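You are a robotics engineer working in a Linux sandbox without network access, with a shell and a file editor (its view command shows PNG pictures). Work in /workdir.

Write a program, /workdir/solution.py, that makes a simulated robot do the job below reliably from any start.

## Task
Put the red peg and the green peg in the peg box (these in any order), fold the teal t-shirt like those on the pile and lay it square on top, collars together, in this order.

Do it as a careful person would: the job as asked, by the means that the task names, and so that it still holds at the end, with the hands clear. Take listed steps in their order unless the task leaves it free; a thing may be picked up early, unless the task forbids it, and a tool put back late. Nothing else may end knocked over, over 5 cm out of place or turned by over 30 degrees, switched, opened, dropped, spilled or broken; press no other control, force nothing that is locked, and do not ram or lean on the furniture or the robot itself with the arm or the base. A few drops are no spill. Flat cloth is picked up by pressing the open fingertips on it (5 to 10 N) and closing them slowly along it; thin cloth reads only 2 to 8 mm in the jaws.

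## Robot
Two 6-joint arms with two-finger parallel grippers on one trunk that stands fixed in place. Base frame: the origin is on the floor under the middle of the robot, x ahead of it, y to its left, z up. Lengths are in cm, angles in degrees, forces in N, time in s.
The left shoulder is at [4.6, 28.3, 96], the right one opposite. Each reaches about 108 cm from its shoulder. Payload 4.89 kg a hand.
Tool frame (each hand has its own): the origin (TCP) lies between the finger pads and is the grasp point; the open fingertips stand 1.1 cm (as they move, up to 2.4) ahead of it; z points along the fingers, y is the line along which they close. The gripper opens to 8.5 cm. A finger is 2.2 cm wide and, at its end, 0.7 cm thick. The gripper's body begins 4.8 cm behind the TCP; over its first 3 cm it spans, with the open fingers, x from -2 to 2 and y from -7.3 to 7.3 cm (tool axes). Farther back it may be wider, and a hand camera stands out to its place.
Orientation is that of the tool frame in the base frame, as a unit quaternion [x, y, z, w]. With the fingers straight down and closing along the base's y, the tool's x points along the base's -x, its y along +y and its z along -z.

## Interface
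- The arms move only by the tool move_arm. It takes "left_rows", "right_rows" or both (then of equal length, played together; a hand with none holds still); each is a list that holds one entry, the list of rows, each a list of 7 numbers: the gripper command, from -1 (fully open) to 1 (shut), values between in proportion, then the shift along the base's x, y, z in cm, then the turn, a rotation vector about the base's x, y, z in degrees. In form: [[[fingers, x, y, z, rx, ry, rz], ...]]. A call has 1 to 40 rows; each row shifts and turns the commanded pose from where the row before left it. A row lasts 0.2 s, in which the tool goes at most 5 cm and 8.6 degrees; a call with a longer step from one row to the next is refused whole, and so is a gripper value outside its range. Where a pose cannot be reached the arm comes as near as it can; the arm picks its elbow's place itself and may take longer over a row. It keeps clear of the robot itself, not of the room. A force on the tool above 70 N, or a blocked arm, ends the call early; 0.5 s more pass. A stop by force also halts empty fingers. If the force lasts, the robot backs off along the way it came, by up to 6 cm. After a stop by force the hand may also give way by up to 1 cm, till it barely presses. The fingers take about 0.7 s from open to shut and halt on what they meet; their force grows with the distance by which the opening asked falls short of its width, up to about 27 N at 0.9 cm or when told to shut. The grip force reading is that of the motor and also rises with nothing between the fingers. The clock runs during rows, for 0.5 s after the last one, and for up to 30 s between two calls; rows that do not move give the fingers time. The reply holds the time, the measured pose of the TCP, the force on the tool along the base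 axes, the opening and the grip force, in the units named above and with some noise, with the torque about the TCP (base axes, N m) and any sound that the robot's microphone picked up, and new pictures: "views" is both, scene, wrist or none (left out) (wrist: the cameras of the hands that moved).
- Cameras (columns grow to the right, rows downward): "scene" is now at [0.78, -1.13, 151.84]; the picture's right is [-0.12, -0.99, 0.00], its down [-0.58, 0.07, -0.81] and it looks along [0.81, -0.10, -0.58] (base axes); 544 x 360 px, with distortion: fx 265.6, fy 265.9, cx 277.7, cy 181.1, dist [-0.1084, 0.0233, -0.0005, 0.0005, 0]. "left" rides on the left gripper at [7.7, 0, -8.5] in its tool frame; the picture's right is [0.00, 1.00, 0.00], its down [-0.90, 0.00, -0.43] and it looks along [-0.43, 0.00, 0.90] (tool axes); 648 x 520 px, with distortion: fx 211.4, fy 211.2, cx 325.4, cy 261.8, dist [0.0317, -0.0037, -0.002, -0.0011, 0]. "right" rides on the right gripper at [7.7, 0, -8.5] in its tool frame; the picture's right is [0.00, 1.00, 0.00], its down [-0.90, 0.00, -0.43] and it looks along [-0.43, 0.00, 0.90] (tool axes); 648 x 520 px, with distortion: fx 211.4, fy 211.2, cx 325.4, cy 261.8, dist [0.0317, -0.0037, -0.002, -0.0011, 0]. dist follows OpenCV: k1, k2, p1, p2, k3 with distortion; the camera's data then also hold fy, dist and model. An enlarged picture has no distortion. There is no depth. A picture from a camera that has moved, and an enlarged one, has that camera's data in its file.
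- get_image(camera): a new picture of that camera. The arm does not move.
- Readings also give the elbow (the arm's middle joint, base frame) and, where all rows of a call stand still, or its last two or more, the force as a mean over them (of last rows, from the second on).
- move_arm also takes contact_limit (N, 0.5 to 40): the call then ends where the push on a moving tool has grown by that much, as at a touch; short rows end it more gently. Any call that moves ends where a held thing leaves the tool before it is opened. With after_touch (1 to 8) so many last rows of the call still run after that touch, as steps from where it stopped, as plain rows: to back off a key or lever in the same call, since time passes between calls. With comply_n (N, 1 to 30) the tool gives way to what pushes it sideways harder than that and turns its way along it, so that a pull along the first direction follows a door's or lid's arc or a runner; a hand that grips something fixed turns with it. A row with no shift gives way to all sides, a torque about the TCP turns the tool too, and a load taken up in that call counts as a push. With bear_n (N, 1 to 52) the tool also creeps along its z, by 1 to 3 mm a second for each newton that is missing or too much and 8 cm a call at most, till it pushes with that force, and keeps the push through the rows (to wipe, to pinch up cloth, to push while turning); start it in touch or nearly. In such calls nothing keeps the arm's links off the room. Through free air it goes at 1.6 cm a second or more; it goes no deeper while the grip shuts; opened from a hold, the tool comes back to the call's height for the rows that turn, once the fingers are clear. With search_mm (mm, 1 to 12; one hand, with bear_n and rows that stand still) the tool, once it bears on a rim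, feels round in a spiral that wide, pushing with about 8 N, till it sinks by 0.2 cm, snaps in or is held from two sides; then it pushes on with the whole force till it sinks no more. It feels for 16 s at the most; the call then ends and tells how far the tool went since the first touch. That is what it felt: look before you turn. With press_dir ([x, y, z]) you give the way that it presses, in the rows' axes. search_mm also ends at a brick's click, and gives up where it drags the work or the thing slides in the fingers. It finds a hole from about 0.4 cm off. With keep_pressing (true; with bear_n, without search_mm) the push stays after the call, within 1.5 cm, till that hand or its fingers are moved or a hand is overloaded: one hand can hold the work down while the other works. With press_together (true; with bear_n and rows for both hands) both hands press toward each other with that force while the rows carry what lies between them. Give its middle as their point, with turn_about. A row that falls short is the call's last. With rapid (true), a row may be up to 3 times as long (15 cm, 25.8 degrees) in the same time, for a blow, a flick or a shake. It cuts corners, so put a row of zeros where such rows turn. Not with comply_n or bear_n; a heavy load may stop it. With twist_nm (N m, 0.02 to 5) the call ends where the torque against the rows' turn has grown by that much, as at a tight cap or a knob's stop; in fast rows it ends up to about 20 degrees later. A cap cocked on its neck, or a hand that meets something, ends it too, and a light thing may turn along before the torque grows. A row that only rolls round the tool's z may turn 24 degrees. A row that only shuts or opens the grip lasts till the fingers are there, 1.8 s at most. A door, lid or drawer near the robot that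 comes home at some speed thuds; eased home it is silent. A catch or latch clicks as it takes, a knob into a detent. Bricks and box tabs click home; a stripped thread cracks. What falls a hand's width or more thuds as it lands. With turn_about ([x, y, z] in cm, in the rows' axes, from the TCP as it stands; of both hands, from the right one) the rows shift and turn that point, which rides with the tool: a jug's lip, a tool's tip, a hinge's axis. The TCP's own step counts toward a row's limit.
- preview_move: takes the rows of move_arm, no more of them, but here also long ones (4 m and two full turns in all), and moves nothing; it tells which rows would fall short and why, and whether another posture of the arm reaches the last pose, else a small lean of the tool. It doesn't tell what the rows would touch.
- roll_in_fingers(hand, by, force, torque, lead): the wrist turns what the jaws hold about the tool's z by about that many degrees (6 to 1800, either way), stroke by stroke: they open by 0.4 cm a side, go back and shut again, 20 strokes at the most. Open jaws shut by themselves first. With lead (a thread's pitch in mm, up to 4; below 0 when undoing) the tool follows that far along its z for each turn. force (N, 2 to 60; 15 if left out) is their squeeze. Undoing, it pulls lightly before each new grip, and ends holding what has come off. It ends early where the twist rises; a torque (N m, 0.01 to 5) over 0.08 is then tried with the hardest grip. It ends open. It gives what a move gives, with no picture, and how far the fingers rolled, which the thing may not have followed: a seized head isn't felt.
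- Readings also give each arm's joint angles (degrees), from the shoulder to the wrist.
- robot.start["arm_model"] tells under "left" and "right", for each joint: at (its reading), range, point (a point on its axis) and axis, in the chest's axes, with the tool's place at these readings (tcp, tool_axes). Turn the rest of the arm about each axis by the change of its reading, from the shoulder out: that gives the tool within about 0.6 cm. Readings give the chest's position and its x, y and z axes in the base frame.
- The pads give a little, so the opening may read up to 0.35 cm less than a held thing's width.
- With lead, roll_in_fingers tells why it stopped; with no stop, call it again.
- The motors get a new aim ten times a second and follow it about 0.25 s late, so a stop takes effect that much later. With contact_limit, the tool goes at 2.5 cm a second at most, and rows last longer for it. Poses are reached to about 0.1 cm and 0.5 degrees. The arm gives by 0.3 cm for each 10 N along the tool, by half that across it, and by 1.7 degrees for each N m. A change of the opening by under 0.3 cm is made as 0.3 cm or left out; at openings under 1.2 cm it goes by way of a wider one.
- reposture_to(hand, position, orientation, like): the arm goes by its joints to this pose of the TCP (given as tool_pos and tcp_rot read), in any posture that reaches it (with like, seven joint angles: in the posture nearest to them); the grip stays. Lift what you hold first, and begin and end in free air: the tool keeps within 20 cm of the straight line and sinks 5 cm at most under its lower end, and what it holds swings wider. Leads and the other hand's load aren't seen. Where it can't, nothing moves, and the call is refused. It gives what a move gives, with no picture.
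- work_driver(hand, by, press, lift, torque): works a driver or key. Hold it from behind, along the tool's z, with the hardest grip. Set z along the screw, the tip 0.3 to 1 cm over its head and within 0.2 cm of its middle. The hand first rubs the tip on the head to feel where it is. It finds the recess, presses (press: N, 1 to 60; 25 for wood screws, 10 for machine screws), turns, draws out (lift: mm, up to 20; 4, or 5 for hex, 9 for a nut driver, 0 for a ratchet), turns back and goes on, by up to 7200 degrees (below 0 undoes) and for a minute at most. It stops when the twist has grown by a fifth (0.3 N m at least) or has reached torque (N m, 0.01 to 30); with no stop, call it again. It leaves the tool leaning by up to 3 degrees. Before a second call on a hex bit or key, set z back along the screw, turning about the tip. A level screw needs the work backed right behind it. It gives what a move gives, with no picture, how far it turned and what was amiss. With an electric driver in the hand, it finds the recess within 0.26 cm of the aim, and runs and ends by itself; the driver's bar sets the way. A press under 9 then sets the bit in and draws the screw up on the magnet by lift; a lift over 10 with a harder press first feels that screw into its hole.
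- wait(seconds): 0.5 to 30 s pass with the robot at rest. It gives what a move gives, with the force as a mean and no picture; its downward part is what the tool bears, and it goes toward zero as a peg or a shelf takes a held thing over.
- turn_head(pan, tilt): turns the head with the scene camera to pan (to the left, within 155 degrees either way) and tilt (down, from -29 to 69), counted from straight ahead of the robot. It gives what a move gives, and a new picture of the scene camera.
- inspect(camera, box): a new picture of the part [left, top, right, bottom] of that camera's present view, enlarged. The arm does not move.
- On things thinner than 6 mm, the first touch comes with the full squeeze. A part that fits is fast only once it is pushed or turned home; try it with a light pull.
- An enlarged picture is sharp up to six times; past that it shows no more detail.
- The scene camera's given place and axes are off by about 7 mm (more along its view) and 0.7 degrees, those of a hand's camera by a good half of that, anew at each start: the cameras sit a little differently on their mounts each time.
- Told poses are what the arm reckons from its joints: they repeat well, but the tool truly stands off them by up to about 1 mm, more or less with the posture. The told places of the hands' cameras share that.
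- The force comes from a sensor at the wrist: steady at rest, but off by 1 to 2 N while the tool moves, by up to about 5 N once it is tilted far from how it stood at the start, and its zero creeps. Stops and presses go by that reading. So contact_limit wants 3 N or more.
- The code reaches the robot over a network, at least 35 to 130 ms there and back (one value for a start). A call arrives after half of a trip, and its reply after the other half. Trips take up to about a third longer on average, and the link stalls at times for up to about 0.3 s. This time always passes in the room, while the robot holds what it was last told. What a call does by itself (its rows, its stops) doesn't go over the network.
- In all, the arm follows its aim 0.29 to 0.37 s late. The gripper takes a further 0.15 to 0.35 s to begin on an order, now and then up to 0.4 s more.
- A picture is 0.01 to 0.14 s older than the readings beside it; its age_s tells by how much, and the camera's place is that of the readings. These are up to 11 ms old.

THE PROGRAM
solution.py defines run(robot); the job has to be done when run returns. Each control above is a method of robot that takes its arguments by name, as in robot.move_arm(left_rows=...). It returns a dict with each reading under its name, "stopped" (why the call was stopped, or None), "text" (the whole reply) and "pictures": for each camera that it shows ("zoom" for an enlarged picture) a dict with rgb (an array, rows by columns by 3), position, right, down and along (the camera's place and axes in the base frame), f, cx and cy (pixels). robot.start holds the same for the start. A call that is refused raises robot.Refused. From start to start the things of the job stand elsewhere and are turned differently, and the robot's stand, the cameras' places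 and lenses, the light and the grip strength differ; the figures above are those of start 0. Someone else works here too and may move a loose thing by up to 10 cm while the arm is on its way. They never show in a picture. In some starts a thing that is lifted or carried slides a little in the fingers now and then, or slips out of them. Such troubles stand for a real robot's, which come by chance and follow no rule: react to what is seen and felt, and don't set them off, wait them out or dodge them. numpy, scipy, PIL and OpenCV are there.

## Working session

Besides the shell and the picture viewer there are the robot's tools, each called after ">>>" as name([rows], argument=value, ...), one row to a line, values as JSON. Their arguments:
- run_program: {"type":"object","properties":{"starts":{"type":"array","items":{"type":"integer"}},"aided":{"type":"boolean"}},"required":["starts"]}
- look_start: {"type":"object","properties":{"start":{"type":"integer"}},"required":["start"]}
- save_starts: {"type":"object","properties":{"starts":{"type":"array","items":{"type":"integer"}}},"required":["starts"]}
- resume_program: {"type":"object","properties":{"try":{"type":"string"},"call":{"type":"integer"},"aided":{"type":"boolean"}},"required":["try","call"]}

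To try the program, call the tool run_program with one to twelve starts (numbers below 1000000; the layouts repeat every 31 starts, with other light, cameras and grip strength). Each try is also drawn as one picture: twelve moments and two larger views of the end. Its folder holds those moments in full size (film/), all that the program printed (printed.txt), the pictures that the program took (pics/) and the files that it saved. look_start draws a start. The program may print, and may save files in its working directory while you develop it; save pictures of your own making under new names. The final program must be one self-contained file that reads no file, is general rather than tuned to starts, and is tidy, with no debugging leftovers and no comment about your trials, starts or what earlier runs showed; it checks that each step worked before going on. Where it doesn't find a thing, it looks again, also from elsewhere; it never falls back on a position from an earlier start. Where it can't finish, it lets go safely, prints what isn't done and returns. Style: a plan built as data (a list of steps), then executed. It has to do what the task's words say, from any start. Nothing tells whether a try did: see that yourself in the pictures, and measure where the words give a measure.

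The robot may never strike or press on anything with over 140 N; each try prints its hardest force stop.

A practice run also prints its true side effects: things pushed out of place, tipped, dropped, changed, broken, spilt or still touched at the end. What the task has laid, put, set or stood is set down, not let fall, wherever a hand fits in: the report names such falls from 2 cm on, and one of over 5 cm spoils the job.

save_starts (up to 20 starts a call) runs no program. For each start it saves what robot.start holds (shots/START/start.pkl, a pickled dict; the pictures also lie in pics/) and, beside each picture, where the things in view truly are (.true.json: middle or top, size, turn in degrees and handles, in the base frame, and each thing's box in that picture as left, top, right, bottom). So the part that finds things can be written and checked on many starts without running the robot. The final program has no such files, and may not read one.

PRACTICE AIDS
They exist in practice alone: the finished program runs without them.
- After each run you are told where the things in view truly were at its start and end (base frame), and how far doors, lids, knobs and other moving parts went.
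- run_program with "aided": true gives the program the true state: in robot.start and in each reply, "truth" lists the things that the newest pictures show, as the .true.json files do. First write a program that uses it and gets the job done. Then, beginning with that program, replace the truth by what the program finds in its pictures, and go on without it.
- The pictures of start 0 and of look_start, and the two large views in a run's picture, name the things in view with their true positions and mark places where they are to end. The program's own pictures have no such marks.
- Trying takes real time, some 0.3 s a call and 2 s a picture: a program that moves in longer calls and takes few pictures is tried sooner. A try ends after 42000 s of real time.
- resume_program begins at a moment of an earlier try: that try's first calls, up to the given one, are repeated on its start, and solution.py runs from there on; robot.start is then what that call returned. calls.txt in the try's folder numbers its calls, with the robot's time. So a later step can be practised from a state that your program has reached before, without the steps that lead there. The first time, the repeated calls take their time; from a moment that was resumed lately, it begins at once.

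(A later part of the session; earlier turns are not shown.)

```bash
cd /workdir/dev; sed -n 420,903p p3_job.py
```

```text
            self.pile = pile.placed(goal.origin, goal.az)
        raise Trouble('the pile does not slide')

    def fetch_pile(self):
        """Bring the pile beside the folded shirt, as far in on the table as both hands can still lay it."""
        side = self.lane.local(self.packet.corners())[:, 1].min() - self.fold_width / 2 - 3.5
        for ahead in np.arange(10.0, 5.0, -1):
            goal = self.lane.moved(ahead, side)
            if least_tilt(lambda lean: listed(pair(goal, 11, self.pile_height + 2, 15, 0, lean)), 14, 26):
                break
        self.pile_fetched = True
        self.slide_pile(goal)

    def clear_pile(self):
        """Lift a spoilt shirt off or away from the pile, and slide the pile aside again."""
        arms, lane = self.arms, self.lane
        top, blob = self.look_at_lane(9, 40, -12)
        if (np.abs(self.pile.local(top.grid[blob])) < vec(self.pile.length, self.pile.width) / 2 + 1).all(1).any():
            spot = self.above(top.grid.reshape(-1, 2)[ndimage.distance_transform_edt(blob).argmax()], self.pile_height + 7)
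            hand = nearest_hand(spot)
            rot = stretched(hand, self.above(spot, 0), tool(outward(hand, spot)))
            self.travel(self.alone(hand, (spot, rot, 4.0)), self.pile_height + 10)
            self.pinch({hand: (level(spot, self.touch(hand, self.pile_height + 9) - 0.1), rot)}, 4.0, 0)
            arms.move({hand: (self.above(spot, 45),)}, {hand: (lane.at(20, 6, 48), tool(lane.az - 60 * SIDE[hand]))}, pause(2))
            self.let_go()
        self.rider = None
        self.slide_pile(self.pile_aside)
        self.pile_fetched = False

    def restore_pile(self):
        """Push the pile back by its sides, with the fingers spread so that it keeps its direction."""
        home = self.pile_home
        if home is None:
            return
        for attempt in range(8):
            pile = self.pile = self.track_pile(self.pile)
            if gap(pile.origin, home.origin) < 1.2 + 0.3 * attempt and abs(wrap(home.az - pile.az)) < 5 + attempt:
                return
            ways = pushes(pile, home)
            if not ways:
                raise Trouble('the pile is out of reach')
            push = min(ways, key=lambda way: way.cost + 3 * min(then.cost for then in [way] + pushes(way.end, home)))
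            hand, (tip, rot) = push.hand, push.path[0]
            self.travel(self.alone(hand, (tip + 3 * UP, rot, 7.5)), clear=15)
            self.pile = push.end
            self.arms.move({hand: push.path[0]}, *[{hand: pose, 'step': 1.5} for pose in push.path[1:3]], pause(),
                           {hand: push.path[3]})
        raise Trouble('the pile is not back in its place')

    # ------------------------------------------------------------ handling cloth

    def press(self, spots, opening, clear=10.0):
        """Press the open fingertips on the cloth at {hand: (point, rot)}."""
        arms = self.arms
        low = {hand: (point + (0.05 + corner_drop(rot)) * UP, rot, opening) for hand, (point, rot) in spots.items()}
        goals = {hand: (tip + 2.2 * UP, rot, opening) for hand, (tip, rot, _) in low.items()}
        self.travel(self.alone(*next(iter(goals.items()))) if len(goals) == 1 else goals, clear)
        free = {hand: arms.bearing(hand) for hand in spots}
        arms.move(dict(low, rows=2), pause(2))
        for _ in range(2):
            lacking = {hand: CLOTH_PRESS + free[hand] - arms.bearing(hand) for hand in spots}
            if max(map(abs, lacking.values())) < 2:
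                break
            arms.move({hand: (arms.tip(hand) - np.clip(lack / ARM_STIFFNESS, -0.5, 0.3) * UP,)
                       for hand, lack in lacking.items()}, pause())

    def pinch(self, spots, opening=3.2, clear=10.0, least=ONE_LAYER, draw=0.0):
        """Close the pressed fingertips along the cloth, drawing them by a shift, and lift a little.

        If a hand has too little, all let go.
        """
        arms = self.arms
        self.press(spots, opening, clear)
        tips = {hand: arms.tip(hand) + draw for hand in spots}
        with suppress(Trouble):
            arms.move(dict({hand: (tip, None, 0) for hand, tip in tips.items()}, rows=round(opening) + 1), pause(),
                      {hand: (tip + 1.5 * UP,) for hand, tip in tips.items()}, pause())
        if arms.reading['stopped'] or not all(arms.holds(hand, least) for hand in spots):
            arms.move({hand: (tip + 0.5 * UP,) for hand, tip in tips.items()}, jaws(opening + 1.5, spots, 2), pause())
            raise Miss('a hand caught too little cloth')

    def check_hold(self, hands=HANDS):
        if not all(self.arms.holds(hand) for hand in hands):
            raise Trouble('a hand has no cloth')

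    def let_go(self):
        """Set down on the table whatever the hands hold, and open them."""
        arms = self.arms
        holding = [hand for hand in HANDS if arms.holds(hand)]
        try:
            if holding and self.lane:
                middle = self.lane.local(np.mean([arms.tip(hand) for hand in holding], 0))
                spots = {hand: self.lane.local(arms.tip(hand)) - middle for hand in holding}
                height = max(arms.tip(hand)[2] for hand in holding) - self.z
                ahead, left = max(middle[0], 24 if height > 12 else 6), np.clip(middle[1], -12, 12)
                for up in (max(height, 8), 3):
                    arms.move({hand: (self.lane.at(ahead + a, left + 0.7 * b, up), tool(self.lane.az - 60 * SIDE[hand]))
                               for hand, (a, b) in spots.items()}, feel=None if up > 3 else 8)
        except Trouble:
            pass
        shut = [hand for hand in HANDS if arms.width(hand) < 2.8]
        if shut:
            arms.move(jaws(5.5, shut, 2), pause(2))

    def corner(self, hand, top, blob, direction):
        """The corner of the shirt that lies farthest in a direction, within a hand's reach, and where it points."""
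        points = top.grid[blob]
        points = points[self.table.local(points)[:, 0] > 1]
        points = points[np.linalg.norm(points - arm_base(hand)[:2], axis=1) < 103]
        if not len(points):
            raise Trouble('the shirt is out of reach')
        extent = points @ direction[:2]
        corner = points[extent > extent.max() - 0.5].mean(0)
        return corner, azimuth(corner - points[np.linalg.norm(points - corner, axis=1) < 6].mean(0))

    def take_corner(self, hand, top, blob, direction, bite):
        corner, out = self.corner(hand, top, blob, direction)
        spot = self.above(corner, 0) - (bite - 1.6) * heading(out)
        rot = upright(hand, [spot], out + 90)
        self.pinch({hand: (spot, stretched(hand, spot, tool(natural_yaw(hand, spot, out + 90))) if rot is None else rot)},
                   clear=11)

    def over_the_edge(self, width, left=0.0):
        """Keys that hang the held shirt before the table and draw it up over the edge, which smooths it."""
        lane = self.lane.moved(0, left)
        return [pair(lane, ahead, up, width) for ahead, up in ((-6, 30), (-4, 16), (6, 9), (24, 8))]

    def trail(self, hand):
        """Hang the shirt from a hand and trail it over the table; the other hand takes its lowest corner."""
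        arms, lane, side = self.arms, self.lane, SIDE[hand]
        rot = tool(lane.az - 60 * side)
        arms.move({hand: (self.above(arms.tip(hand), max(arms.tip(hand)[2] - self.z, 18)),)},
                  {hand: (lane.at(15, -6 * side, 62), rot), 'step': 6}, pause(3),
                  {hand: (lane.at(15, -8 * side, 56),)}, {hand: (lane.at(15, 22 * side, 35), rot), 'step': 3.5}, pause())
        self.check_hold([hand])
        end = lane.at(14, -7 * side)
        top = Top(self.view(end - 2 * side * lane.y, 22, 0, 0, OTHER[hand], lane.az), end, self.z + 0.5, 30)
        blob = max(top.blobs(top.cleaned(top.teal, 0.4), 30, 1e4), key=np.sum, default=None)
        if blob is None:
            raise Trouble('cannot see the trailing corner')
        self.take_corner(OTHER[hand], top, blob, -side * lane.y, 2.3)

    def take_loose_end(self):
        """Get a corner of the shirt into the left hand, at once or as the right hand trails it."""
        lane, (hand, bearing) = self.lane, self.loose_end
        direction = heading(lane.az + bearing)
        left = lane.local(self.places['shirt'] + 4 * direction)[1]
        self.take_corner(hand, *self.look_at_lane(10, 36, left), direction, 2.8 + self.deeper)
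        self.loose_end = ('right', -135)
        if hand == 'right':
            self.trail('right')
            self.arms.move({'left': (lane.at(14, 8, 20),), 'right': (lane.at(15, -18, 28),)},
                           {'left': (lane.at(15, 8, 42),), 'right': (lane.at(15, -14, 22),)}, jaws(7, ['right'], 2), pause(3))
            self.travel({'right': self.parked('right')})

    def lay_stretched(self):
        """Stretch the shirt between the hands and draw it onto the table; the left hand keeps its hold."""
        arms, lane, span = self.arms, self.lane, SLEEVE_SPAN
        arms.move({'right': (lane.at(14, -10, 20),), 'left': (lane.at(14, 24, 42),)},
                  pair(lane, 10, 42, span - 8), pair(lane, 2, 37, span), pause())
        self.check_hold()
        arms.move(*self.over_the_edge(span, -1), {'left': (lane.at(39, 23, 1.5),), 'right': (lane.at(39, 23 - span, 9),)},
                  {'right': (lane.at(39, -20, 2),)})
        self.check_hold()
        arms.move(jaws(4.5, ['right'], 2), pause())

    def see_hem(self):
        """The view of the lane, and the hem's frame if it lies free and flat on the robot's side."""
        top, blob = self.look_at_lane(9, 40)
        guesses = [Frame(point, az) for point in top.contour(blob)[::4] for az in self.lane.az + np.arange(144, 217, 6)]
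        hem, misfit = top.fit(blob, [hem_line(BODY_HALF_WIDTH, 14, 0)], guesses, self.z)
        return top, blob, hem if misfit < 0.45 and abs(wrap(hem.az - self.lane.az - 180)) < 28 else None

    def spread(self):
        """Lay the shirt face up between its sleeves.  Held by a sleeve and the hem, it shows the other sleeve."""
        if self.pile_fetched:
            self.clear_pile()
        self.take_loose_end()
        self.trail('left')
        for exchanged in (False, True):
            self.lay_stretched()
            top, blob, hem = self.see_hem()
            near_right = heading(self.lane.az - 135)
            corner = self.corner('right', top, blob, near_right)[0]
            if hem or exchanged or abs(gap(corner, self.arms.tip('left')) - SLEEVE_SPAN - 1) > 5:
                break
            self.take_corner('right', top, blob, near_right, 2.3)
        self.arms.move(jaws(5.5, ['left'], 2), pause(2))
        if hem is None:
            self.loose_end = ('left', 135)
            raise Trouble('the shirt does not lie flat')
        chest = np.linalg.norm(top.grid - hem.at(-PRINT_FROM_HEM)[:2], axis=-1) < 9
        if top.area(blob & top.red & chest) < 1.5:
            self.loose_end = ('right', 135)
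            raise Trouble('the shirt lies face down')

    def turn_over(self):
        """Take the shirt by its hem and draw it onto the table again, face down, as far as the hands can work."""
        arms, lane, (bite, opening, inset, tilt) = self.arms, self.lane, HEM_PINCH
        hem, width = self.see_hem()[2], 2 * (BODY_HALF_WIDTH - inset)
        if hem is None:
            raise Trouble('the hem does not lie free')
        bite, opening = bite + self.deeper / 2, opening + self.deeper / 2
        self.pinch(pair(hem.moved(0, 0, 180), bite - opening / 2, 0.15, width, tilt), opening, least=TWO_LAYERS)
        width += 0.5
        far = min(SHIRT_LENGTH - 1, reach(lane, width / 2, 40), reach(lane, 3, 39) + SHIRT_LENGTH - CORNER_HOLD - 1)
        tilt = least_tilt(lambda t: listed(pair(lane, far, 2.5, width, t)), most=38)
        tilt = 38 if tilt is None else tilt
        arms.move({hand: (self.above(arms.tip(hand), 8),) for hand in HANDS}, pair(lane, 14, 30, width),
                  pair(lane, 12, 50, width), dict(pair(lane, -6, 50, width), step=3), pause(2))
        self.check_hold()
        arms.move(*self.over_the_edge(width), dict(pair(lane, far - 6, 4, width, tilt), step=4),
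                  dict(pair(lane, far, 2.2, width, tilt), step=2))
        self.check_hold()
        arms.move(opened(pair(lane, far - 1, 4.4, width, tilt), 7.5), pause(2), dict(pair(lane, far - 1, 12, width, tilt), step=3))
        self.loose_end = ('right', -45)
        self.shirt = lane.moved(far + 1.5 - SHIRT_LENGTH)
        if self.fit_shirt(lambda length: [hem_line(BODY_HALF_WIDTH, 22)]) > 0.6:
            raise Trouble('the shirt does not lie flat')
        self.sleeves = {side: self.edge_at(side, SLEEVE_HOLD) for side in (1, -1)}

    # ------------------------------------------------------------ folding

    def fit_shirt(self, lines=None):
        """See the face-down shirt and note its outline.  Fits lines(its length) to it; gives their misfit."""
        top, blob = self.look_at_lane(9, 40)
        misfit = 0.0
        if lines:
            length = np.clip(np.ptp(self.shirt.local(top.grid[blob])[:, 0]) - 0.5, SHIRT_LENGTH - 3.5, SHIRT_LENGTH)
            guesses = [self.shirt.moved(ahead, left, angle) for ahead in (-2, 0, 2) for left in (-2, 0, 2) for angle in (-4, 0, 4)]
            self.shirt, misfit = top.fit(blob, lines(length), guesses, self.z)
        self.outline = self.shirt.local(top.grid[blob])
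        t, s = np.moveaxis(self.shirt.local(top.grid), -1, 0)
        body = (t > 5) & (t < SHIRT_LENGTH - 5) & (np.abs(s) < 7) & top.seen & (self.lane.local(top.grid)[..., 0] > 1)
        if top.area(body & ~blob) > 30 or abs(wrap(self.shirt.az - self.lane.az)) > 12:
            raise Trouble('the shirt does not lie flat')
        return misfit

    def fit_strip(self, sides):
        """Fit the collar, the narrowed hem and that much of the sides."""
        half = self.fold_width / 2 - 0.6
        return self.fit_shirt(lambda length: [collar_line(half - 0.5), hem_line(half, sides, length)])

    def edge_at(self, side, t):
        across = side * self.outline[np.abs(self.outline[:, 0] - t) < 1.1, 1]
        return np.percentile(across, 99) if len(across) else 0.0

    def fold_in(self, side, t, slack=0.0):
        """Pinch the shirt's edge at t and lay it over the line of the side fold; slack is cloth gathered in a pleat."""
        shirt, edge, (bite, opening, *_) = self.shirt, self.edge_at(side, t), SIDE_PINCH
        line, inward = min(self.fold_width / 2 - FOLD_MARGIN, edge - 3.7), -side * shirt.y
        for along in np.arange(t, t - 8, -0.5):
            spot = shirt.at(along, side * (edge - bite + opening / 2))
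            end = shirt.at(along - slack / 2, side * (2 * line - edge - slack + bite), 2)
            ways = [(hand, upright(hand, [spot], shirt.az, most=36)) for hand in sorted(HANDS, key=lambda h: gap(spot, arm_base(h)))]
            ways = [(hand, rot, stretched(hand, end + 2 * inward - 0.5 * UP, rot)) for hand, rot in ways if rot is not None]
            ways = [way for way in ways if slant(way[2]) < 42.5]
            if ways:
                break
        else:
            raise Trouble("the shirt's side is out of reach")
        hand, rot, laying = ways[0]
        try:
            self.pinch({hand: (spot, rot)}, opening)
        except Miss:
            return
        hinge, out = level((spot + end) / 2, self.z), level((spot - end) / 2, 0)
        radius = np.linalg.norm(out)
        arc = [hinge + a * out + (b * radius + 1) * UP for a, b in ((0.9, 0.55), (0.1, 0.85), (-0.6, 0.55))]
        end = self.above(end, 1.2 + corner_drop(laying))
        self.arms.move(*[{hand: (tip, rot), 'step': 4} for tip in arc], {hand: (end, laying), 'step': 3},
                       {hand: (end + 0.5 * inward, laying, 4.2), 'rows': 2}, pause(2), {hand: (end + 2 * inward, laying)})

    def fold_hem_corners(self):
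        for attempt in range(4):
            wide = [side for side in (1, -1) if self.edge_at(side, CORNER_HOLD + 1) > self.fold_width / 2 + 2.2]
            if not wide:
                return
            if attempt < 3:
                for side in wide:
                    self.fold_in(side, CORNER_HOLD)
                self.fit_shirt()
        raise Trouble('a corner of the hem is not turned in')

    def slide_on(self):
        """Press on the shirt with both hands and slide it on, till its collar lies on the table."""
        for attempt in range(3):
            shirt = self.shirt
            distance = 1.0 - self.lane.local(shirt.origin)[0]
            if distance < 1.3 + attempt:
                return
            for t in np.arange(CORNER_HOLD - 3, 20, -1):
                rots = {hand: upright(hand, [shirt.at(t + distance, 7 * SIDE[hand])], shirt.az) for hand in HANDS}
                if all(rot is not None for rot in rots.values()):
                    break
            else:
                raise Trouble('the shirt is out of reach')
            self.press({hand: (shirt.at(t, 7 * SIDE[hand]), rot) for hand, rot in rots.items()}, 3.2)
            self.arms.move(dict({hand: (self.arms.tip(hand) + distance * shirt.x,) for hand in HANDS}, step=1.5), pause())
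            self.shirt = shirt.moved(distance)
            self.fit_strip(3)
        raise Trouble('the shirt does not slide')

    def fold_sleeves(self):
        for side in (1, -1):
            self.fold_in(side, SLEEVE_HOLD, np.clip(self.sleeves[side] - self.edge_at(side, SLEEVE_HOLD), 0, 3.5))
        for attempt in range(5):
            misfit = self.fit_strip(42)
            edge, side, t = max((self.edge_at(side, t), side, t) for side in (1, -1) for t in np.arange(4.0, CORNER_HOLD - 6))
            if edge < self.fold_width / 2 + 1.6 + 0.2 * attempt or attempt == 4:
                break
            self.fold_in(side, t)
        if misfit > 0.9:
            raise Trouble('the sides are not folded straight')

    def lying_cloth(self, hand, frame):
        """The cloth that lies about a frame, as points in it, seen by a hand that holds the rest of it up."""
        top = Top(self.picture(hand), frame.origin, frame.origin[2] + 0.6, 24)
        return frame.local(top.grid[top.cleaned(top.teal, 0.5)])

    def release(self, end, key, way):
        """Open the hands over the cloth's held end and tip it forward."""
        self.check_hold()
        self.arms.move(opened(key(end, way.opening / 2 - 1, 2.4), way.opening), pause(2))
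        with suppress(Trouble):
            self.arms.move(dict(key(end, way.ahead, way.up), step=1.5))

    def lay_collar(self, end, free, key):
        """Carry the held collar end over onto the hem, till the hands are at this frame, and let go."""
        arc = [dict(key(end, (a - 1) * free, b * free + 1.5), step=step)
               for a, b, step in ((0.05, 0.85, 4.9), (0.6, 0.62, 4.9), (0.9, 0.22, 4.9), (1.0, 0.05, 2))]
        self.arms.move(*arc, pause())
        self.release(end, key, COLLAR_RELEASE)

    def fold_half(self):
        """Draw the strip nearer by its collar end, and turn that end over onto the hem."""
        half = self.fold_width / 2 - 0.6
        self.fit_strip(42)
        strip, (bite, opening, inset, _) = self.shirt, COLLAR_PINCH
        left, right = (np.clip(self.edge_at(side, 5), half - 2, half + 1) for side in (1, -1))
        width = left + right - 2 * inset
        depth = collar_depth(width / 2) + bite + self.deeper
        self.pinch(pair(strip.moved(0, (left - right) / 2), depth - opening / 2, 0, width, 0, 14), opening)

        def key(frame, ahead, up):
            return pair(frame, ahead, up, width + 0.6, 0, 14)

        edge = strip.moved(-self.lane.local(strip.origin)[0])
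        self.arms.move(dict(key(edge, 6, 8), step=3), dict(key(edge, -1, 15), step=3), dict(key(edge, -9.5, 18), step=2), pause())
        self.check_hold()
        hem = edge.moved(SHIRT_LENGTH - 21.7)
        points = self.lying_cloth('left', hem)
        ends = [points[np.abs(points[:, 1] - left) < 0.6, 0].max(initial=-6) for left in range(-6, 7, 2)]
        hem = hem.moved(np.clip(np.median(ends), -6, 6))
        self.lay_collar(hem.moved(COLLAR_LEAD - depth), self.fold_length - depth - 0.5, key)
        self.packet = Rect(hem.at(-self.fold_length / 2), hem.az, self.fold_length, self.fold_width)
        if not self.measure_packet():
            raise Trouble('the fold is not neat')

    def measure_packet(self):
        """See the folded shirt where it was laid; tells whether it has the right size, with nothing sticking out."""
        like = Rect(self.packet.origin, self.packet.az, self.fold_length, self.fold_width)
        height = like.origin[2] - self.z
        top = Top(self.view(like.origin, height + 26, -2, az=like.az), like.origin, like.origin[2] + 1.3, 30)
        blob = see_shirt(top, folded=True)
        packet, excess = (None, None) if blob is None else see_packet(top, blob, like)
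        if packet is None:
            raise Trouble('cannot see the folded shirt')
        self.packet, self.outline = packet, packet.local(top.grid[blob])
        self.places['shirt'] = level(packet.origin, self.z)
        if height > 0:
            line = self.pile.local(top.contour(blob)[::6])
            clockwise = np.sum(line[:-1, 0] * line[1:, 1] - line[:-1, 1] * line[1:, 0]) < 0
            self.rider = list(line if clockwise else line[::-1])
        return max(abs(packet.length - like.length), abs(packet.width - like.width)) < 2.5 and excess < 2.0

    def layer_left(self, grip, back, width):
        """Whether cloth still lies beyond one of the hands, which have gone that far back from their grip."""
        for hand in HANDS:
            ahead, left = self.lying_cloth(hand, grip.moved(-back, SIDE[hand] * width / 2)).T
            if ((ahead > back - 0.7) & (np.abs(left) < 4.5)).sum() > 64:
                return True
        return False

    def stack(self):
        """Take the folded shirt by its collar end, through all layers, and lay it on the pile."""
        self.measure_packet()
        arms, packet, (bite, opening, inset, tilt) = self.arms, self.packet, PACKET_PINCH
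        left, right = (self.edge_at(side, packet.length / 2 - bite) for side in (1, -1))
        middle, width = np.clip((left - right) / 2, -1.5, 1.5), np.clip(left + right - 2 * inset, 13, 14)
        ends = [self.outline[np.abs(self.outline[:, 1] - middle - side * width / 2) < 0.6, 0].max(initial=0) for side in (1, -1)]
        far, bite, opening = np.mean(ends), bite + self.deeper, opening + self.deeper
        bite += np.clip(np.ptp(ends) / 2, 0, 0.7)
        hang = packet.length / 2 + far - bite

        def key(frame, ahead, up, apart=0.6, tilt=0):
            poses = {}
            for hand in HANDS:
                lean = least_tilt(lambda lean: [(hand, *pair(frame, 3.5, 2, width, 0, lean)[hand])], 14) or 34
                poses[hand] = pair(frame, ahead, up, width + apart, tilt, lean)[hand]
            return poses

        grip = packet.moved(far - bite, middle)
        self.pinch(key(grip, opening / 2, 0.25, 0, tilt), opening, self.pile_height + 6, draw=-opening / 2 * grip.x)
        arms.move(dict(key(grip, -7, 9), step=2.5), pause(2))
        self.check_hold()
        if self.layer_left(grip, 7, width):
            arms.move(dict(key(grip, 0, 2.2), step=2), pause())
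            self.release(grip, key, PACKET_RELEASE)
            raise Miss('the hands missed a layer')
        top = self.pile.moved(far - bite + 1.2, middle + 0.4)
        top.origin[2] += self.pile_height
        drape = [(-hang - 3, hang - 3, 3), (-hang + 2, hang - 4, 3), (-0.5 * hang, 0.62 * hang, 3), (-4, 5, 3), (0, 2.2, 1.5)]
        arms.move(dict(key(grip, -10, hang - 2), step=4), key(grip, -13, top.origin[2] - grip.origin[2] + hang + 4),
                  dict(key(top, -hang - 3, hang + 4), step=4), pause(2))
        self.check_hold()
        arms.move(*[dict(key(top, ahead, up), step=step) for ahead, up, step in drape], pause())
        self.release(top, key, PACKET_RELEASE)
        self.packet = packet.placed(top.at(bite - far - 0.7, -middle), top.az)

    def square_up(self):
        """See the laid shirt, and slide it on the pile if it lies off the middle or askew."""
        wanted = self.pile.moved(0.3, 0, 1.5)
        for attempt in range(4):
            if not self.measure_packet():
                raise Trouble('the fold is not neat')
            packet = self.packet
            shift, twist = level(wanted.origin - packet.origin, 0), wrap(wanted.az - packet.az)
            if np.abs(wanted.local(packet.origin)).max() < 1.5 + 0.2 * attempt and abs(twist) < 8 + attempt:
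                return
            self.packet = packet.placed(packet.origin + shift, wanted.az)
            lead = CLOTH_LAG * shift / max(np.linalg.norm(shift), 1)
            self.drag(packet, Frame(self.packet.origin + lead, wanted.az + twist / 2), self.pile_height + 3)
        raise Trouble('the shirt is not square on the pile')


Step = namedtuple('Step', 'name action arguments tries again_from tidying', defaults=((), 2, None, False))

PLAN = [
    Step('look over the table', Job.survey),
    Step('put the red peg in the box', Job.stow_peg, ('red',)),
    Step('put the green peg in the box', Job.stow_peg, ('green',)),
    Step('make room for folding', Job.make_room),
    Step('spread the shirt', Job.spread, tries=10),
    Step('turn it face down', Job.turn_over, tries=6, again_from=Job.spread),
    Step('turn the corners of its hem in', Job.fold_hem_corners, tries=3, again_from=Job.spread),
    Step('slide it fully onto the table', Job.slide_on, tries=3, again_from=Job.spread),
    Step('turn its sleeves in', Job.fold_sleeves, tries=3, again_from=Job.spread),
    Step('fold it in half', Job.fold_half, tries=5, again_from=Job.spread),
    Step('bring the pile within reach', Job.fetch_pile),
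    Step('lay the shirt on the pile', Job.stack, tries=8, again_from=Job.spread),
    Step('set it square', Job.square_up, tries=3, again_from=Job.spread),
    Step('push the pile back', Job.restore_pile, tidying=True),
    Step('put the box back', Job.restore_box, tidying=True),
    Step('take the hands clear', Job.park, tidying=True),
]


def run(robot):
    job, failures, undone, index = Job(robot), Counter(), [], 0
    while index < len(PLAN):
        step = PLAN[index]
        index += 1
        if undone and not step.tidying:
            undone.append(step.name)
            continue
        try:
            step.action(job, *step.arguments)
            job.misses = 0
        except (Trouble, robot.Refused) as trouble:
            print(f'{step.name}: {trouble}')
            failures[step.name] += 1
            try:
                job.let_go()
            except (Trouble, robot.Refused):
                pass
            job.misses = job.misses + 1 if isinstance(trouble, Miss) and job.misses < 3 else 0
            if failures[step.name] >= step.tries:
                undone.append(step.name)
            elif job.misses or not step.again_from:
                index -= 1
            else:
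                index = [other.action for other in PLAN].index(step.again_from)
    print('Not done: ' + '; '.join(undone) if undone else 'Done.')
```

```bash
cd /workdir/dev; cat p2_vision.py; cat hooks.py; cat x.py; cat mockall.sh
```

```text
# ---------------------------------------------------------------- pictures

def project(picture, points):
    shift = points - np.asarray(picture['position'])
    depth = shift @ np.asarray(picture['along'])
    x, y = (shift @ np.asarray(picture[axis]) / np.maximum(depth, 1e-3) for axis in ('right', 'down'))
    r2 = np.minimum(x * x + y * y, 10)
    if picture.get('dist') is not None:
        k1, k2, p1, p2, k3 = picture['dist']
        gain = 1 + k1 * r2 + k2 * r2 ** 2 + k3 * r2 ** 3
        x, y = (x * gain + 2 * p1 * x * y + p2 * (r2 + 2 * x * x),
                y * gain + p1 * (r2 + 2 * y * y) + 2 * p2 * x * y)
    pixels = np.stack([picture['f'] * x + picture['cx'], picture.get('fy', picture['f']) * y + picture['cy']], -1)
    pixels[(depth <= 0) | (r2 > 4.5)] = -1000
    return pixels.astype(np.float32)


def see_mount(picture, tcp, rot):
    """How far a hand's camera sits off its given place, in tool axes, by the dark pads of the open fingers."""
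    light = cv2.GaussianBlur(np.log(picture['rgb'].max(-1).astype(np.float32) + 10), (0, 0), 0.8)
    points, normals = sampled([PAD_OUTLINE], 0.2)
    probes = np.array([np.vstack([np.insert(points + out * normals, 1, side * 4.265, axis=1) for side in (1, -1)])
                       for out in (0.12, -0.12)])

    def contrast(shifts):
        pixels = project(picture, tcp + (probes - shifts[..., None, None, :]) @ rot.as_matrix().T)
        values = ndimage.map_coordinates(light, [pixels[..., 1], pixels[..., 0]], order=1)
        return np.tanh(2 * (values[..., 0, :] - values[..., 1, :])).mean(-1)

    shifts = np.mgrid[-1.2:1.21:0.15, -1.05:1.06:0.15, -1.8:1.81:0.2].reshape(3, -1).T
    start = shifts[contrast(shifts).argmax()]
    best = optimize.minimize(lambda shift: -contrast(shift), start, method='Nelder-Mead',
                             options={'xatol': 0.01, 'initial_simplex': start + 0.1 * np.eye(4, 3)})
    return best.x if -best.fun > 0.75 else None


def chroma(rgb):
    logs = np.log(rgb.astype(np.float32) + 4)
    return np.stack([logs[..., 0] - logs[..., 1], logs[..., 2] - logs[..., 1], logs[..., 1]], -1)


def wood_colour(colours):
    """The colour of the table among those of a view of it: the yellowest cluster that could be wood."""
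    colours = colours[(np.abs(colours[:, :2] - WOOD) < 0.25).all(-1) & (colours[:, 2] > 3.9)]
    if len(colours) < 50:
        return vec(*WOOD, 4.8)
    wood = np.median(colours[colours[:, 1] <= np.percentile(colours[:, 1], 30)], 0)
    for _ in range(3):
        offsets = np.abs(colours[:, :2] - wood[:2]).max(-1)
        wood = np.median(colours[offsets <= max(0.1, offsets.min())], 0)
    return wood


def disc(radius):
    size = 2 * int(round(radius)) + 1
    return cv2.getStructuringElement(cv2.MORPH_ELLIPSE, (size, size))


class Top:
    """A picture redrawn from above at one height, and sorted into colours measured against the table's."""

    def __init__(self, picture, centre, z, half=45, scale=4):
        self.scale, self.z, self.eye = scale, z, np.asarray(picture['position'])
        self.corner = vec(centre[0], centre[1]) - half + 0.5 / scale
        steps = np.arange(int(2 * half * scale)) / scale
        self.grid = np.stack(np.meshgrid(self.corner[0] + steps, self.corner[1] + steps, indexing='ij'), -1)
        pixels = project(picture, np.dstack([self.grid, np.full(self.grid.shape[:2], z)]))
        rgb = cv2.GaussianBlur(np.ascontiguousarray(picture['rgb']), (3, 3), 0.7)
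        inside = ((pixels > 1) & (pixels < vec(rgb.shape[1], rgb.shape[0]) - 2)).all(-1)
        inside[[0, -1]] = inside[:, [0, -1]] = False
        colours = chroma(cv2.remap(rgb, pixels, None, cv2.INTER_LINEAR))
        a, b, light = np.moveaxis(colours - wood_colour(colours[inside][::5]), -1, 0)
        grey = (a > -0.42) & (a < -0.09) & (b > 0.17) & (b < 0.6)
        self.seen = inside & ~self.grown(self.cleaned(grey & (light < -0.95), 0.5), 0.8)
        self.table = inside & (np.abs(a) < 0.12) & (np.abs(b) < 0.14)
        self.blue = inside & (a < -0.3) & (b > 0.66)
        self.teal = inside & (a < -0.4) & (b > 0.2) & (b < 0.66) & (b < 0.1 - 0.85 * a) & (light > -1.3)
        self.red = inside & (a > 0.28) & (b > -0.15)
        self.green = inside & (a < -0.33) & (b < 0.12)
        self.white = inside & grey & (light > -0.5)

    def grown(self, mask, radius):
        return cv2.dilate(mask.astype(np.uint8), disc(radius * self.scale)) > 0

    def cleaned(self, mask, radius):
        return cv2.morphologyEx(mask.astype(np.uint8), cv2.MORPH_OPEN, disc(radius * self.scale)) > 0

    def closed(self, mask, radius):
        return ndimage.binary_fill_holes(~self.cleaned(~mask, radius))

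    def hull(self, blob):
        corners = cv2.convexHull(cv2.findNonZero(blob.astype(np.uint8)))
        return cv2.fillConvexPoly(np.zeros(blob.shape, np.uint8), corners, 1) > 0

    def area(self, mask):
        return mask.sum() / self.scale ** 2

    def blobs(self, mask, least, most):
        labels, _ = ndimage.label(mask)
        areas = np.bincount(labels.ravel()) / self.scale ** 2
        return [labels == i for i in np.argsort(-areas) if i and least <= areas[i] <= most][:12]

    def rim_share(self, blob, mask):
        rim = self.grown(blob, 2.2) & ~self.grown(blob, 1.0) & self.seen
        return mask[rim].mean() if rim.any() else 0.0

    def contour(self, blob):
        line = max(cv2.findContours(blob.astype(np.uint8), cv2.RETR_EXTERNAL, cv2.CHAIN_APPROX_NONE)[0], key=len)
        return line[:, 0, ::-1] / self.scale + self.corner

    def rect(self, blob, z):
        (x, y), (length, width), az = cv2.minAreaRect(self.contour(blob).astype(np.float32))
        return Rect((x, y, z), az, length + 1 / self.scale, width + 1 / self.scale)

    def read(self, field, points):
        cells = (points - self.corner) * self.scale
        return ndimage.map_coordinates(field, [cells[..., 0], cells[..., 1]], order=1, mode='nearest')

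    def fit(self, blob, lines, guesses, z, usable=None):
        """Lay lines (the blob on their right) on the blob's edge; gives their frame and the mean misfit."""
        inward = ndimage.distance_transform_edt(blob) - ndimage.distance_transform_edt(~blob) - blob + 0.5
        inward /= self.scale
        weight = (self.seen if usable is None else self.seen & usable).astype(float)
        points, normals = sampled(lines)
        offsets = vec(0, 1.5, -1.5)[:, None]
        probes = points + offsets[..., None] * normals

        def misfit(poses):
            x, y, angle = (poses[..., i, None, None] for i in range(3))
            cos, sin = np.cos(angle / 15), np.sin(angle / 15)
            places = np.stack([x + cos * probes[..., 0] - sin * probes[..., 1],
                               y + sin * probes[..., 0] + cos * probes[..., 1]], -1)
            errors = np.minimum(np.abs(self.read(inward, places) - 0.9 * offsets), 1.5)
            counts = self.read(weight, places)
            hidden = 1 - counts.mean((-1, -2))
            return (errors * counts).mean((-1, -2)) + 0.4 * hidden + 3 * np.maximum(hidden - 0.45, 0)

        starts = np.array([[*guess.origin[:2], 15 * np.radians(guess.az)] for guess in guesses])
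        simplex = np.vstack([np.zeros(3), 0.8 * np.eye(3)])
        best = min((optimize.minimize(misfit, start, method='Nelder-Mead',
                                      options={'xatol': 0.05, 'fatol': 0.003, 'initial_simplex': start + simplex})
                    for start in starts[np.argsort(misfit(starts))[:5]]), key=lambda result: result.fun)
        return Frame((*best.x[:2], z), wrap(np.degrees(best.x[2] / 15))), float(best.fun)


def sampled(lines, spacing=1.0):
    """Evenly spaced points along lines, and the normals to their right."""
    points, normals = [], []
    for start, end in (leg for line in lines for leg in zip(np.array(line[:-1]), np.array(line[1:]))):
        length = np.linalg.norm(end - start)
        count = max(int(round(length / spacing)), 1)
        points += [start + (end - start) * (i + 0.5) / count for i in range(count)]
        normals += [vec(end[1] - start[1], start[0] - end[0]) / length] * count
    return np.array(points), np.array(normals)


def rect_line(rect):
    a, b = rect.length / 2, rect.width / 2
    return [(-a, -b), (-a, b), (a, b), (a, -b), (-a, -b)]


def collar_depth(s):
    return np.interp(abs(s), list(COLLAR_PROFILE), list(COLLAR_PROFILE.values()))


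def collar_line(half_width):
    return [(collar_depth(s), s) for s in np.linspace(-half_width, half_width, 21)]


def hem_line(half_width, sides, t=SHIRT_LENGTH):
    """The hem at t, and that much of both sides."""
    return [(t - sides, half_width), (t, half_width), (t, -half_width), (t - sides, -half_width)]


def see_shirt(top, folded=False):
    cloth = top.cleaned(top.teal, 0.5)
    blobs = [blob for blob in top.blobs(cloth, 60, 6000) if top.rim_share(blob, top.table | top.white) > 0.4]
    blobs.sort(key=lambda blob: top.rim_share(blob, top.table) < 0.25)
    if not blobs:
        return None
    if folded:
        return top.hull(blobs[0])
    print_patch = top.grown(top.red, 0.6) & top.closed(blobs[0], 5) & ~top.table
    return ndimage.binary_fill_holes(blobs[0] | print_patch)


def see_packet(top, blob, like):
    """The folded shirt's rectangle by the middles of its edges, and how far anything stands out of that."""
    rect, contour = top.rect(blob, like.origin[2]).facing(like.az), top.contour(blob)
    for _ in range(3):
        points, half = rect.local(contour), vec(rect.length, rect.width) / 2
        edges, slopes = np.zeros((2, 2)), []
        for axis in (0, 1):
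            for end, side in enumerate((-1, 1)):
                edge = points[(np.abs(points[:, 1 - axis]) < 0.7 * half[1 - axis]) & (side * points[:, axis] > 0)]
                if len(edge) < 10:
                    return None, None
                slope, edges[end, axis] = np.polyfit(edge[:, 1 - axis], edge[:, axis], 1)
                slopes.append(slope if axis else -slope)
        rect = Rect(rect.at(*edges.mean(0)), rect.az + np.degrees(np.mean(slopes)), *(edges[1] - edges[0]))
    return rect, float((np.abs(rect.local(contour)) - vec(rect.length, rect.width) / 2).max())


def see_box(top, z):
    blobs = [blob for blob in top.blobs(top.closed(top.blue, 0.7), 70, 330) if top.rim_share(blob, top.table) > 0.4]
    return top.rect(blobs[0], z) if blobs else None


def see_pile(top, z):
    """The top shirt of the pile, pointing from its print to its collar."""
    for blob in top.blobs(top.cleaned(top.closed(top.cleaned(top.white, 0.4) | top.red, 0.6), 2), 280, 800):
        if top.rim_share(blob, top.table) > 0.3 and top.area(blob & top.red) > 5:
            rect = top.rect(blob, z)
            return rect.facing(azimuth(rect.origin[:2] - top.grid[blob & top.red].mean(0)))
    return None


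def see_peg(top, colour, z):
    found = []
    for blob in top.blobs(~top.cleaned(~getattr(top, colour), 0.4), 2.5, 32):
        points = top.grid[blob]
        axis = np.linalg.eigh(np.cov(points.T))[1][:, 1]
        spans = Frame(points.mean(0), azimuth(axis)).local(points)
        (near, right), (far, left) = np.percentile(spans, [1, 99], axis=0)
        bare = top.rim_share(blob, top.table | top.blue | top.green | top.red)
        if 4 < far - near < 11 and left - right < 5 and top.rim_share(blob, top.white) < 0.25:
            middle = points.mean(0) + axis * (near + far) / 2
            found.append((bare - 0.1 * abs(far - near - 7), Frame((*middle, z), azimuth(axis))))
    return max(found, key=lambda item: item[0])[1] if found else None


def see_edge(top, near):
    """The table's edge on the robot's side, as a frame abreast of a point on the table, facing inward."""
    table = max(top.blobs(top.cleaned(top.closed(top.table, 0.8), 1), 500, 1e5), key=np.sum, default=None)
    if table is None:
        return None
    points = top.contour(table)
    points = points[top.read(top.grown(~top.seen, 1.5).astype(float), points) == 0] - near[:2]
    best = (0, None, None)
    for az in azimuth(near) + np.arange(-70, 70, 0.5):
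        depths = points @ heading(az)[:2]
        counts, bins = np.histogram(depths, np.arange(-60, -2, 0.5))
        counts = counts[1:] + counts[:-1]
        if counts.max() > best[0]:
            best = (counts.max(), az, np.abs(depths - bins[counts.argmax() + 1]) < 0.7)
    if best[0] < 25 * top.scale:
        return None
    inliers = points[best[2]]
    az = best[1] + wrap(azimuth(np.linalg.eigh(np.cov(inliers.T))[1][:, 0]) - best[1], 180)
    return Frame(level(near, top.z) + heading(az) * (inliers.mean(0) @ heading(az)[:2]), az)


# ================= development wrapper =================
import sys, time, pickle, traceback
_LOG = open('log.txt', 'w')
def log(*a): _LOG.write(' '.join(map(str, a)) + '\n'); _LOG.flush()
def _r(x, n=1): return str(np.round(np.asarray(x, float), n).tolist()).replace(' ', '')
def _s(v):
    if isinstance(v, Rect): return 'R(%s,%.0f,%.1fx%.1f)' % (_r(v.origin[:2]), v.az, v.length, v.width)
    if isinstance(v, Frame): return 'F(%s,%.0f)' % (_r(v.origin[:2]), v.az)
    if isinstance(v, (float, np.floating)): return '%.2f' % v
    if isinstance(v, tuple): return '(' + ','.join(_s(x) for x in v) + ')'
    if isinstance(v, np.ndarray): return _r(v) if v.size < 7 else '.'
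    return str(v) if v is None or isinstance(v, (str, int, bool)) else '.'
_SKIP = ('move', 'travel', 'picture', 'view', 'f', 'call', '<lambda>', 'run', '_run', '<module>', 'look_at_lane', 'look')
def _where():
    f, names = sys._getframe(2), []
    while f and f.f_code.co_name != '_main':
        if f.f_globals is globals(): names.append(f.f_code.co_name)
        f = f.f_back
    keep = [n for n in names if n not in _SKIP]
    return '.'.join(keep[:2][::-1]) + ('~' if 'travel' in names else '')
class Proxy:
    def __init__(s, robot): s.r = robot; s.start = robot.start; s.Refused = robot.Refused; s.n = 0; s.t0 = time.time(); s.truth = {}; s.scene = robot.start['pictures'].get('scene')
    def __getattr__(s, name):
        def call(**kw):
            w = _where(); s.n += 1; r = getattr(s.r, name)(**kw); hs = [h for h in HANDS if h + '_rows' in kw]
            for t in r.get('truth') or []:
                if t['name'] != 'folded t-shirt' or t['centre'][2] > 78.5: s.truth[t['name']] = t
            if hs and (not w.endswith('~') or r['stopped']):
                log(s.n, w, 'n%d t%.1f r%d' % (len(kw[hs[0] + '_rows'][0]), r['clock'], time.time() - s.t0),
                    *['%s%s F%s o%.2f' % (h[0], _r(r[h + '_tool_pos']), _r(r[h + '_wrist_force'], 0), r[h + '_opening']) for h in hs],
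                    (r['stopped'] or '')[:100], [l[:160] for l in r['text'].split('\n') if 'short' in l or 'reach' in l or 'sound' in l] or '')
            for cam, p in (r.get('pictures') or {}).items():
                if cam == 'scene': s.scene = p
                nm = '%03d_%s' % (s.n, w.split('.')[-1].replace('~', '')); p = dict(p, truth=r.get('truth')); pickle.dump(p, open(nm + '.pkl', 'wb'))
                t = [t for t in r.get('truth') or [] if 'teal' in t['name']]
                log(s.n, 'PIC', nm, cam, 't%.1f' % r.get('clock', 0), *([_r(t[0]['own_corners']), _r(t[0]['neck']), t[0]['top_z'], _r(t[0]['corners']) if 'packet' in nm else ''] if t and CLOTH[0] else []))
            if hs and w in HANDPICS:
                for cam in HANDS:
                    s.n += 1; pickle.dump(s.r.get_image(camera=cam)['pictures'][cam], open('%03d_h%s_%s.pkl' % (s.n, cam[0], w.split('.')[-1]), 'wb'))
            if hs and CLOTH[0] and ZOOM[0] and not w.endswith('~') and w.split('.')[-1] not in NOZOOM and (r[hs[0] + '_opening'] < 5 or w in ('stack.release', 'square_up.drag', 'trial.drag')):
                zs = max(r[h + '_tool_pos'][2] for h in hs) - 74; job = JOB[0]
                look(s, job.lane.at(18, -12 if 'stack' in w or 'drag' in w else 0, 4 if zs < 25 else 18), 62 if zs < 25 else 80, w.split('.')[-1])
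            return r
        return call
CLOTH = [False]; VAR = {}; HANDPICS = []
def _watch(cls, name, after=None, before=None):
    g = getattr(cls, name)
    def f(self, *a, **k):
        if before: before(self, *a)
        v = g(self, *a, **k)
        if after: after(self, v, *a)
        return v
    setattr(cls, name, f)
def _err(job, thing, v):
    t = job.robot.truth.get({'box': 'peg box', 'pile': 'folded t-shirt', 'red': 'red peg', 'green': 'green peg'}.get(thing))
    if t and v: return 'err %s %.0f tilt %s z %s' % (_r(v.origin[:2] - t['centre'][:2]), wrap(v.az - t['yaw'], 90), t['tilt'], t['centre'][2])
    return ''
def look(px, centre, size, nm):
    p = px.scene; c = project(p, np.array([centre]))[0]; d = size * p['f'] / np.linalg.norm(centre - p['position'])
    r = px.r.inspect(camera='scene', box=[int(max(c[0] - d * .6, 0)), int(max(c[1] - d * .5, 0)), int(min(c[0] + d * .6, 543)), int(min(c[1] + d * .5, 359))])
    px.n += 1; nm = '%03d_z_%s' % (px.n, nm); pickle.dump(dict(list(r['pictures'].values())[0], truth=r.get('truth')), open(nm + '.pkl', 'wb'))
    t = [t for t in r.get('truth') or [] if 'teal' in t['name']]
    log(px.n, 'ZOOM', *([_r(t[0]['own_corners']), _r(t[0]['neck']), t[0]['top_z']] if t else []), *([_r(x['centre'] + [x['yaw']]) for x in r.get('truth') or [] if 'folded' in x['name']] if 'drag' in nm or 'release' in nm else []))
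JOB = []; ZOOM = [True]; NOZOOM = ('pinch', 'press', 'touch', 'slide_pile', 'restore_pile', 'move_box')
_watch(Job, 'detect', lambda j, v, thing, p, *a: log('   see', thing, _s(v), _err(j, thing, v)) if len(a) < 3 or a[1] < 60 or not v else None)
_watch(Job, 'track_pile', lambda j, v, *a: log('   track', _s(v), _err(j, 'pile', v)))
_watch(Top, 'fit', lambda j, v, *a: log('   fit', _s(v)))
_watch(Job, 'drag', None, lambda j, *a: log('   drag', _s(a)))
_watch(Job, 'touch', lambda j, v, *a: log('   touch', _s(v)))
_watch(Job, 'survey', lambda j, v: log('   table', _s(j.table), _s(j.table_span), _s(j.z)))
_watch(Job, 'make_room', lambda j, v: log('   lane', _s(j.lane), _s(reach(j.lane, 4)), _s((j.fold_length, j.fold_width))))
_see_packet = see_packet
def see_packet(*a):
    v = _see_packet(*a); log('   packet', _s(v)); return v
_watch(Job, 'fold_in', None, lambda j, *a: log('   fold_in', _s(a), 'edge', _s(j.edge_at(*a[:2]))))
_watch(Job, 'fit_strip', lambda j, v, *a: log('   widths', [(t, round(float(j.edge_at(1, t)), 1), round(float(j.edge_at(-1, t)), 1)) for t in (5, 12, 19, 25, 32, 44)]))
_watch(Job, 'layer_left', lambda j, v, *a: log('   layer_left', v))
_watch(Job, 'take_loose_end', None, lambda j: log('   loose_end', j.loose_end))
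_see_mount = see_mount
def see_mount(*a):
    v = _see_mount(*a); log('   mount', _s(v)); return v
_watch(Job, 'spread', None, lambda j: CLOTH.__setitem__(0, True))
_print = print
def print(*a): log('PRINT', *a); _print(*a)
_run = run
def _main(robot):
    robot = Proxy(robot); setup(robot)
    for i, st in enumerate(PLAN):
        def f(job, *a, st=st):
            JOB[:] = [job]; log('STEP', st.name, 'call', robot.n); pickle.dump({k: (('F', v.__dict__) if isinstance(v, Frame) else v) for k, v in job.__dict__.items() if k not in ('robot', 'arms')} | {'_opening': job.arms.opening}, open('state%03d.st' % robot.n, 'wb'))
            return getattr(Job, st.action.__name__ if st.action.__name__ != 'f' else '', st.action)(job, *a)
        f.orig = st.action; PLAN[i] = st._replace(action=f)
    for i, st in enumerate(PLAN):
        if st.again_from: PLAN[i] = st._replace(again_from=[s.action for s in PLAN if s.action.orig is st.again_from][0])
    try: _run(robot)
    except Exception as e: log(traceback.format_exc()); _print('CRASH', repr(e))
def run(robot): _main(robot)
def setup(robot): pass
def which(robot, keys):
    p = np.array(robot.start['left_tool_pos'] + robot.start['right_tool_pos'] + list(robot.start['pictures']['scene']['position']))
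    return min(keys, key=lambda n: np.abs(p - keys[n]).sum())
def few_tries(n=1):
    for i, st in enumerate(PLAN):
        if st.action.__name__ in ('turn_over', 'fold_hem_corners', 'slide_on', 'fold_sleeves', 'fold_half'): PLAN[i] = st._replace(tries=n)
def lenient(*names):
    for name in names:
        def f(self, *a, g=getattr(Job, name), name=name):
            try: return g(self, *a)
            except Trouble as e:
                if 'hand has no' in str(e) or isinstance(e, Miss): raise
                print('(ignored)', name, e)
        setattr(Job, name, f)
def setup(robot):
    HANDPICS[:] = ['stack.release']
#!/bin/bash
cd /workdir/dev; L=${@:-$(seq 0 30)}; A=(); B=(); i=0; for n in $L; do if ((i++%2)); then A+=($n); else B+=($n); fi; done
(MD=mock OMP_NUM_THREADS=1 python3 mock.py ${A[@]} > ../tmp/m1.txt 2>&1 &  MD=mock2 OMP_NUM_THREADS=1 python3 mock.py ${B[@]} > ../tmp/m2.txt 2>&1; wait); cat ../tmp/m1.txt ../tmp/m2.txt | sort -n | cut -c1-260
```

```bash
cd /workdir; ls runs | tail -20; grep -n "PRINT\|loose_end\|STEP\|   fit" runs/020_start27/log.txt | cut -c1-150 | head -120
```

```text
016_start5
016_start9
017_start10
017_start12
017_start17
017_start40
017_start7
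017_start8
018_start11
018_start14
018_start18
018_start20
018_start24
018_start6
020_start20
020_start23
020_start26
020_start27
020_start30
020_start32
1:STEP look over the table call 0
12:STEP put the red peg in the box call 9
32:STEP put the green peg in the box call 27
52:STEP make room for folding call 45
60:   fit (F([94.5,-18.3],-18),0.67)
67:   fit (F([94.7,-39.2],-14),0.62)
70:STEP spread the shirt call 58
71:   loose_end ('left', 90)
72:60 PIC 060_take_loose_end left t0.0
82:PRINT spread the shirt: a hand caught too little cloth
88:STEP spread the shirt call 77
89:   loose_end ('right', -135)
90:79 PIC 079_take_loose_end left t0.0
94:84 take_loose_end.trail n31 t149.1 r4373 r[78.1,-21.3,111.5] F[0.0,-0.0,0.0] o0.24  
100:92 spread.take_loose_end n14 t162.6 r4865 l[77.8,8.9,118.5] F[0.0,0.0,-1.0] o0.37 r[78.1,-13.2,97.7] F[-0.0,-0.0,1.0] o7.04  
114:   fit (F([85.4,-9.1],-147),0.71)
119:PRINT spread the shirt: a hand caught too little cloth
125:STEP spread the shirt call 119
126:   loose_end ('right', -135)
127:121 PIC 121_take_loose_end right t0.0
131:126 take_loose_end.trail n32 t233.2 r7676 r[78.1,-21.3,111.5] F[0.0,0.0,-0.0] o0.44  
137:134 spread.take_loose_end n15 t246.5 r8254 l[77.9,8.9,118.5] F[0.0,-0.0,-1.0] o0.27 r[78.1,-13.2,97.6] F[-0.0,-1.0,1.0] o7.04  
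151:   fit (F([88.9,-17.0],-141),0.60)
153:PRINT spread the shirt: stopped in row 4 (right hand): the held thing left the tool; the commanded pose is now the measured one
159:STEP spread the shirt call 158
160:   loose_end ('right', -135)
161:160 PIC 160_take_loose_end right t0.0
167:PRINT spread the shirt: a hand caught too little cloth
168:STEP spread the shirt call 166
169:   loose_end ('right', -135)
170:168 PIC 168_take_loose_end right t0.0
174:173 take_loose_end.trail n31 t335.4 r11418 r[78.1,-21.3,111.5] F[0.0,-0.0,-0.0] o0.27  
179:180 spread.take_loose_end n14 t347.4 r11783 l[77.9,8.8,118.5] F[0.0,0.0,-1.0] o0.41 r[78.0,-13.2,97.7] F[0.0,-0.0,0.0] o6.97  
193:   fit (F([72.1,-5.0],-170),0.23)
195:PRINT spread the shirt: the shirt lies face down
196:STEP spread the shirt call 198
197:   loose_end ('right', 135)
198:200 PIC 200_take_loose_end left t0.0
203:206 take_loose_end.trail n29 t401.7 r13143 r[78.0,-21.2,111.5] F[0.0,-0.0,1.0] o0.24  
209:214 spread.take_loose_end n14 t416.6 r13612 l[77.9,8.9,118.5] F[-0.0,0.0,-1.0] o0.24 r[78.0,-13.2,97.6] F[1.0,-1.0,1.0] o7.00  
223:   fit (F([76.4,7.5],160),0.70)
225:PRINT spread the shirt: the shirt does not lie flat
226:STEP spread the shirt call 232
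227:   loose_end ('left', 135)
228:234 PIC 234_take_loose_end left t0.0
245:   fit (F([79.5,-0.2],160),0.60)
257:   fit (F([77.8,-1.4],166),0.67)
259:PRINT spread the shirt: the shirt does not lie flat
260:STEP spread the shirt call 268
261:   loose_end ('left', 135)
262:270 PIC 270_take_loose_end left t0.0
278:   fit (F([71.7,1.7],168),0.73)
289:   fit (F([75.3,-2.4],-176),0.42)
291:PRINT spread the shirt: the shirt lies face down
292:STEP spread the shirt call 302
293:   loose_end ('right', 135)
294:304 PIC 304_take_loose_end left t0.0
297:308 take_loose_end.trail n29 t604.4 r18258 r[78.1,-21.3,111.5] F[1.0,0.0,-0.0] o0.37  
303:316 spread.take_loose_end n16 t618.1 r18589 l[77.7,8.8,118.5] F[-1.0,-0.0,-1.0] o0.27 r[78.0,-13.2,97.6] F[0.0,-1.0,1.0] o7.00  
317:   fit (F([85.7,3.7],152),0.54)
319:PRINT spread the shirt: the shirt does not lie flat
320:STEP spread the shirt call 334
321:   loose_end ('left', 135)
322:336 PIC 336_take_loose_end left t0.0
338:   fit (F([71.7,1.4],170),0.71)
349:   fit (F([67.6,-0.6],179),0.29)
351:STEP turn it face down call 368
353:   fit (F([67.3,-0.2],179),0.26)
364:   fit (F([60.1,0.2],0),0.18)
365:STEP turn the corners of its hem in call 382
380:STEP slide it fully onto the table call 397
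387:   fit (F([67.3,1.0],-1),0.27)
389:STEP turn its sleeves in call 405
401:   fit (F([67.4,1.0],-2),0.30)
403:STEP fold it in half call 417
405:   fit (F([67.3,1.0],-1),0.30)
418:STEP bring the pile within reach call 431
420:   fit (F([95.3,-41.7],-11),0.56)
427:   fit (F([73.6,-23.4],-2),0.45)
429:STEP lay the shirt on the pile call 438
448:STEP set it square call 460
451:STEP push the pile back call 462
453:   fit (F([73.8,-23.2],-2),0.21)
457:   fit (F([94.6,-16.9],-3),0.21)
461:   fit (F([96.8,-17.2],-9),0.23)
465:   fit (F([98.5,-17.7],-13),0.25)
469:   fit (F([100.1,-18.4],-15),0.26)
473:   fit (F([101.7,-19.2],-18),0.26)
477:   fit (F([103.2,-20.0],-19),0.29)
481:   fit (F([104.4,-20.9],-20),0.28)
484:PRINT push the pile back: the pile is not back in its place
485:STEP push the pile back call 494
487:   fit (F([105.7,-21.8],-21),0.29)
491:   fit (F([106.9,-22.8],-21),0.28)
495:   fit (F([108.6,-23.4],-19),0.30)
499:   fit (F([110.0,-23.9],-19),0.29)
503:   fit (F([111.4,-24.3],-18),0.34)
507:   fit (F([112.8,-24.8],-17),0.33)
511:   fit (F([114.2,-25.2],-17),0.35)
515:   fit (F([115.9,-25.6],-17),0.37)
518:PRINT push the pile back: the pile is not back in its place
519:STEP put the box back call 526
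520:STEP take the hands clear call 526
521:PRINT Not done: push the pile back
```

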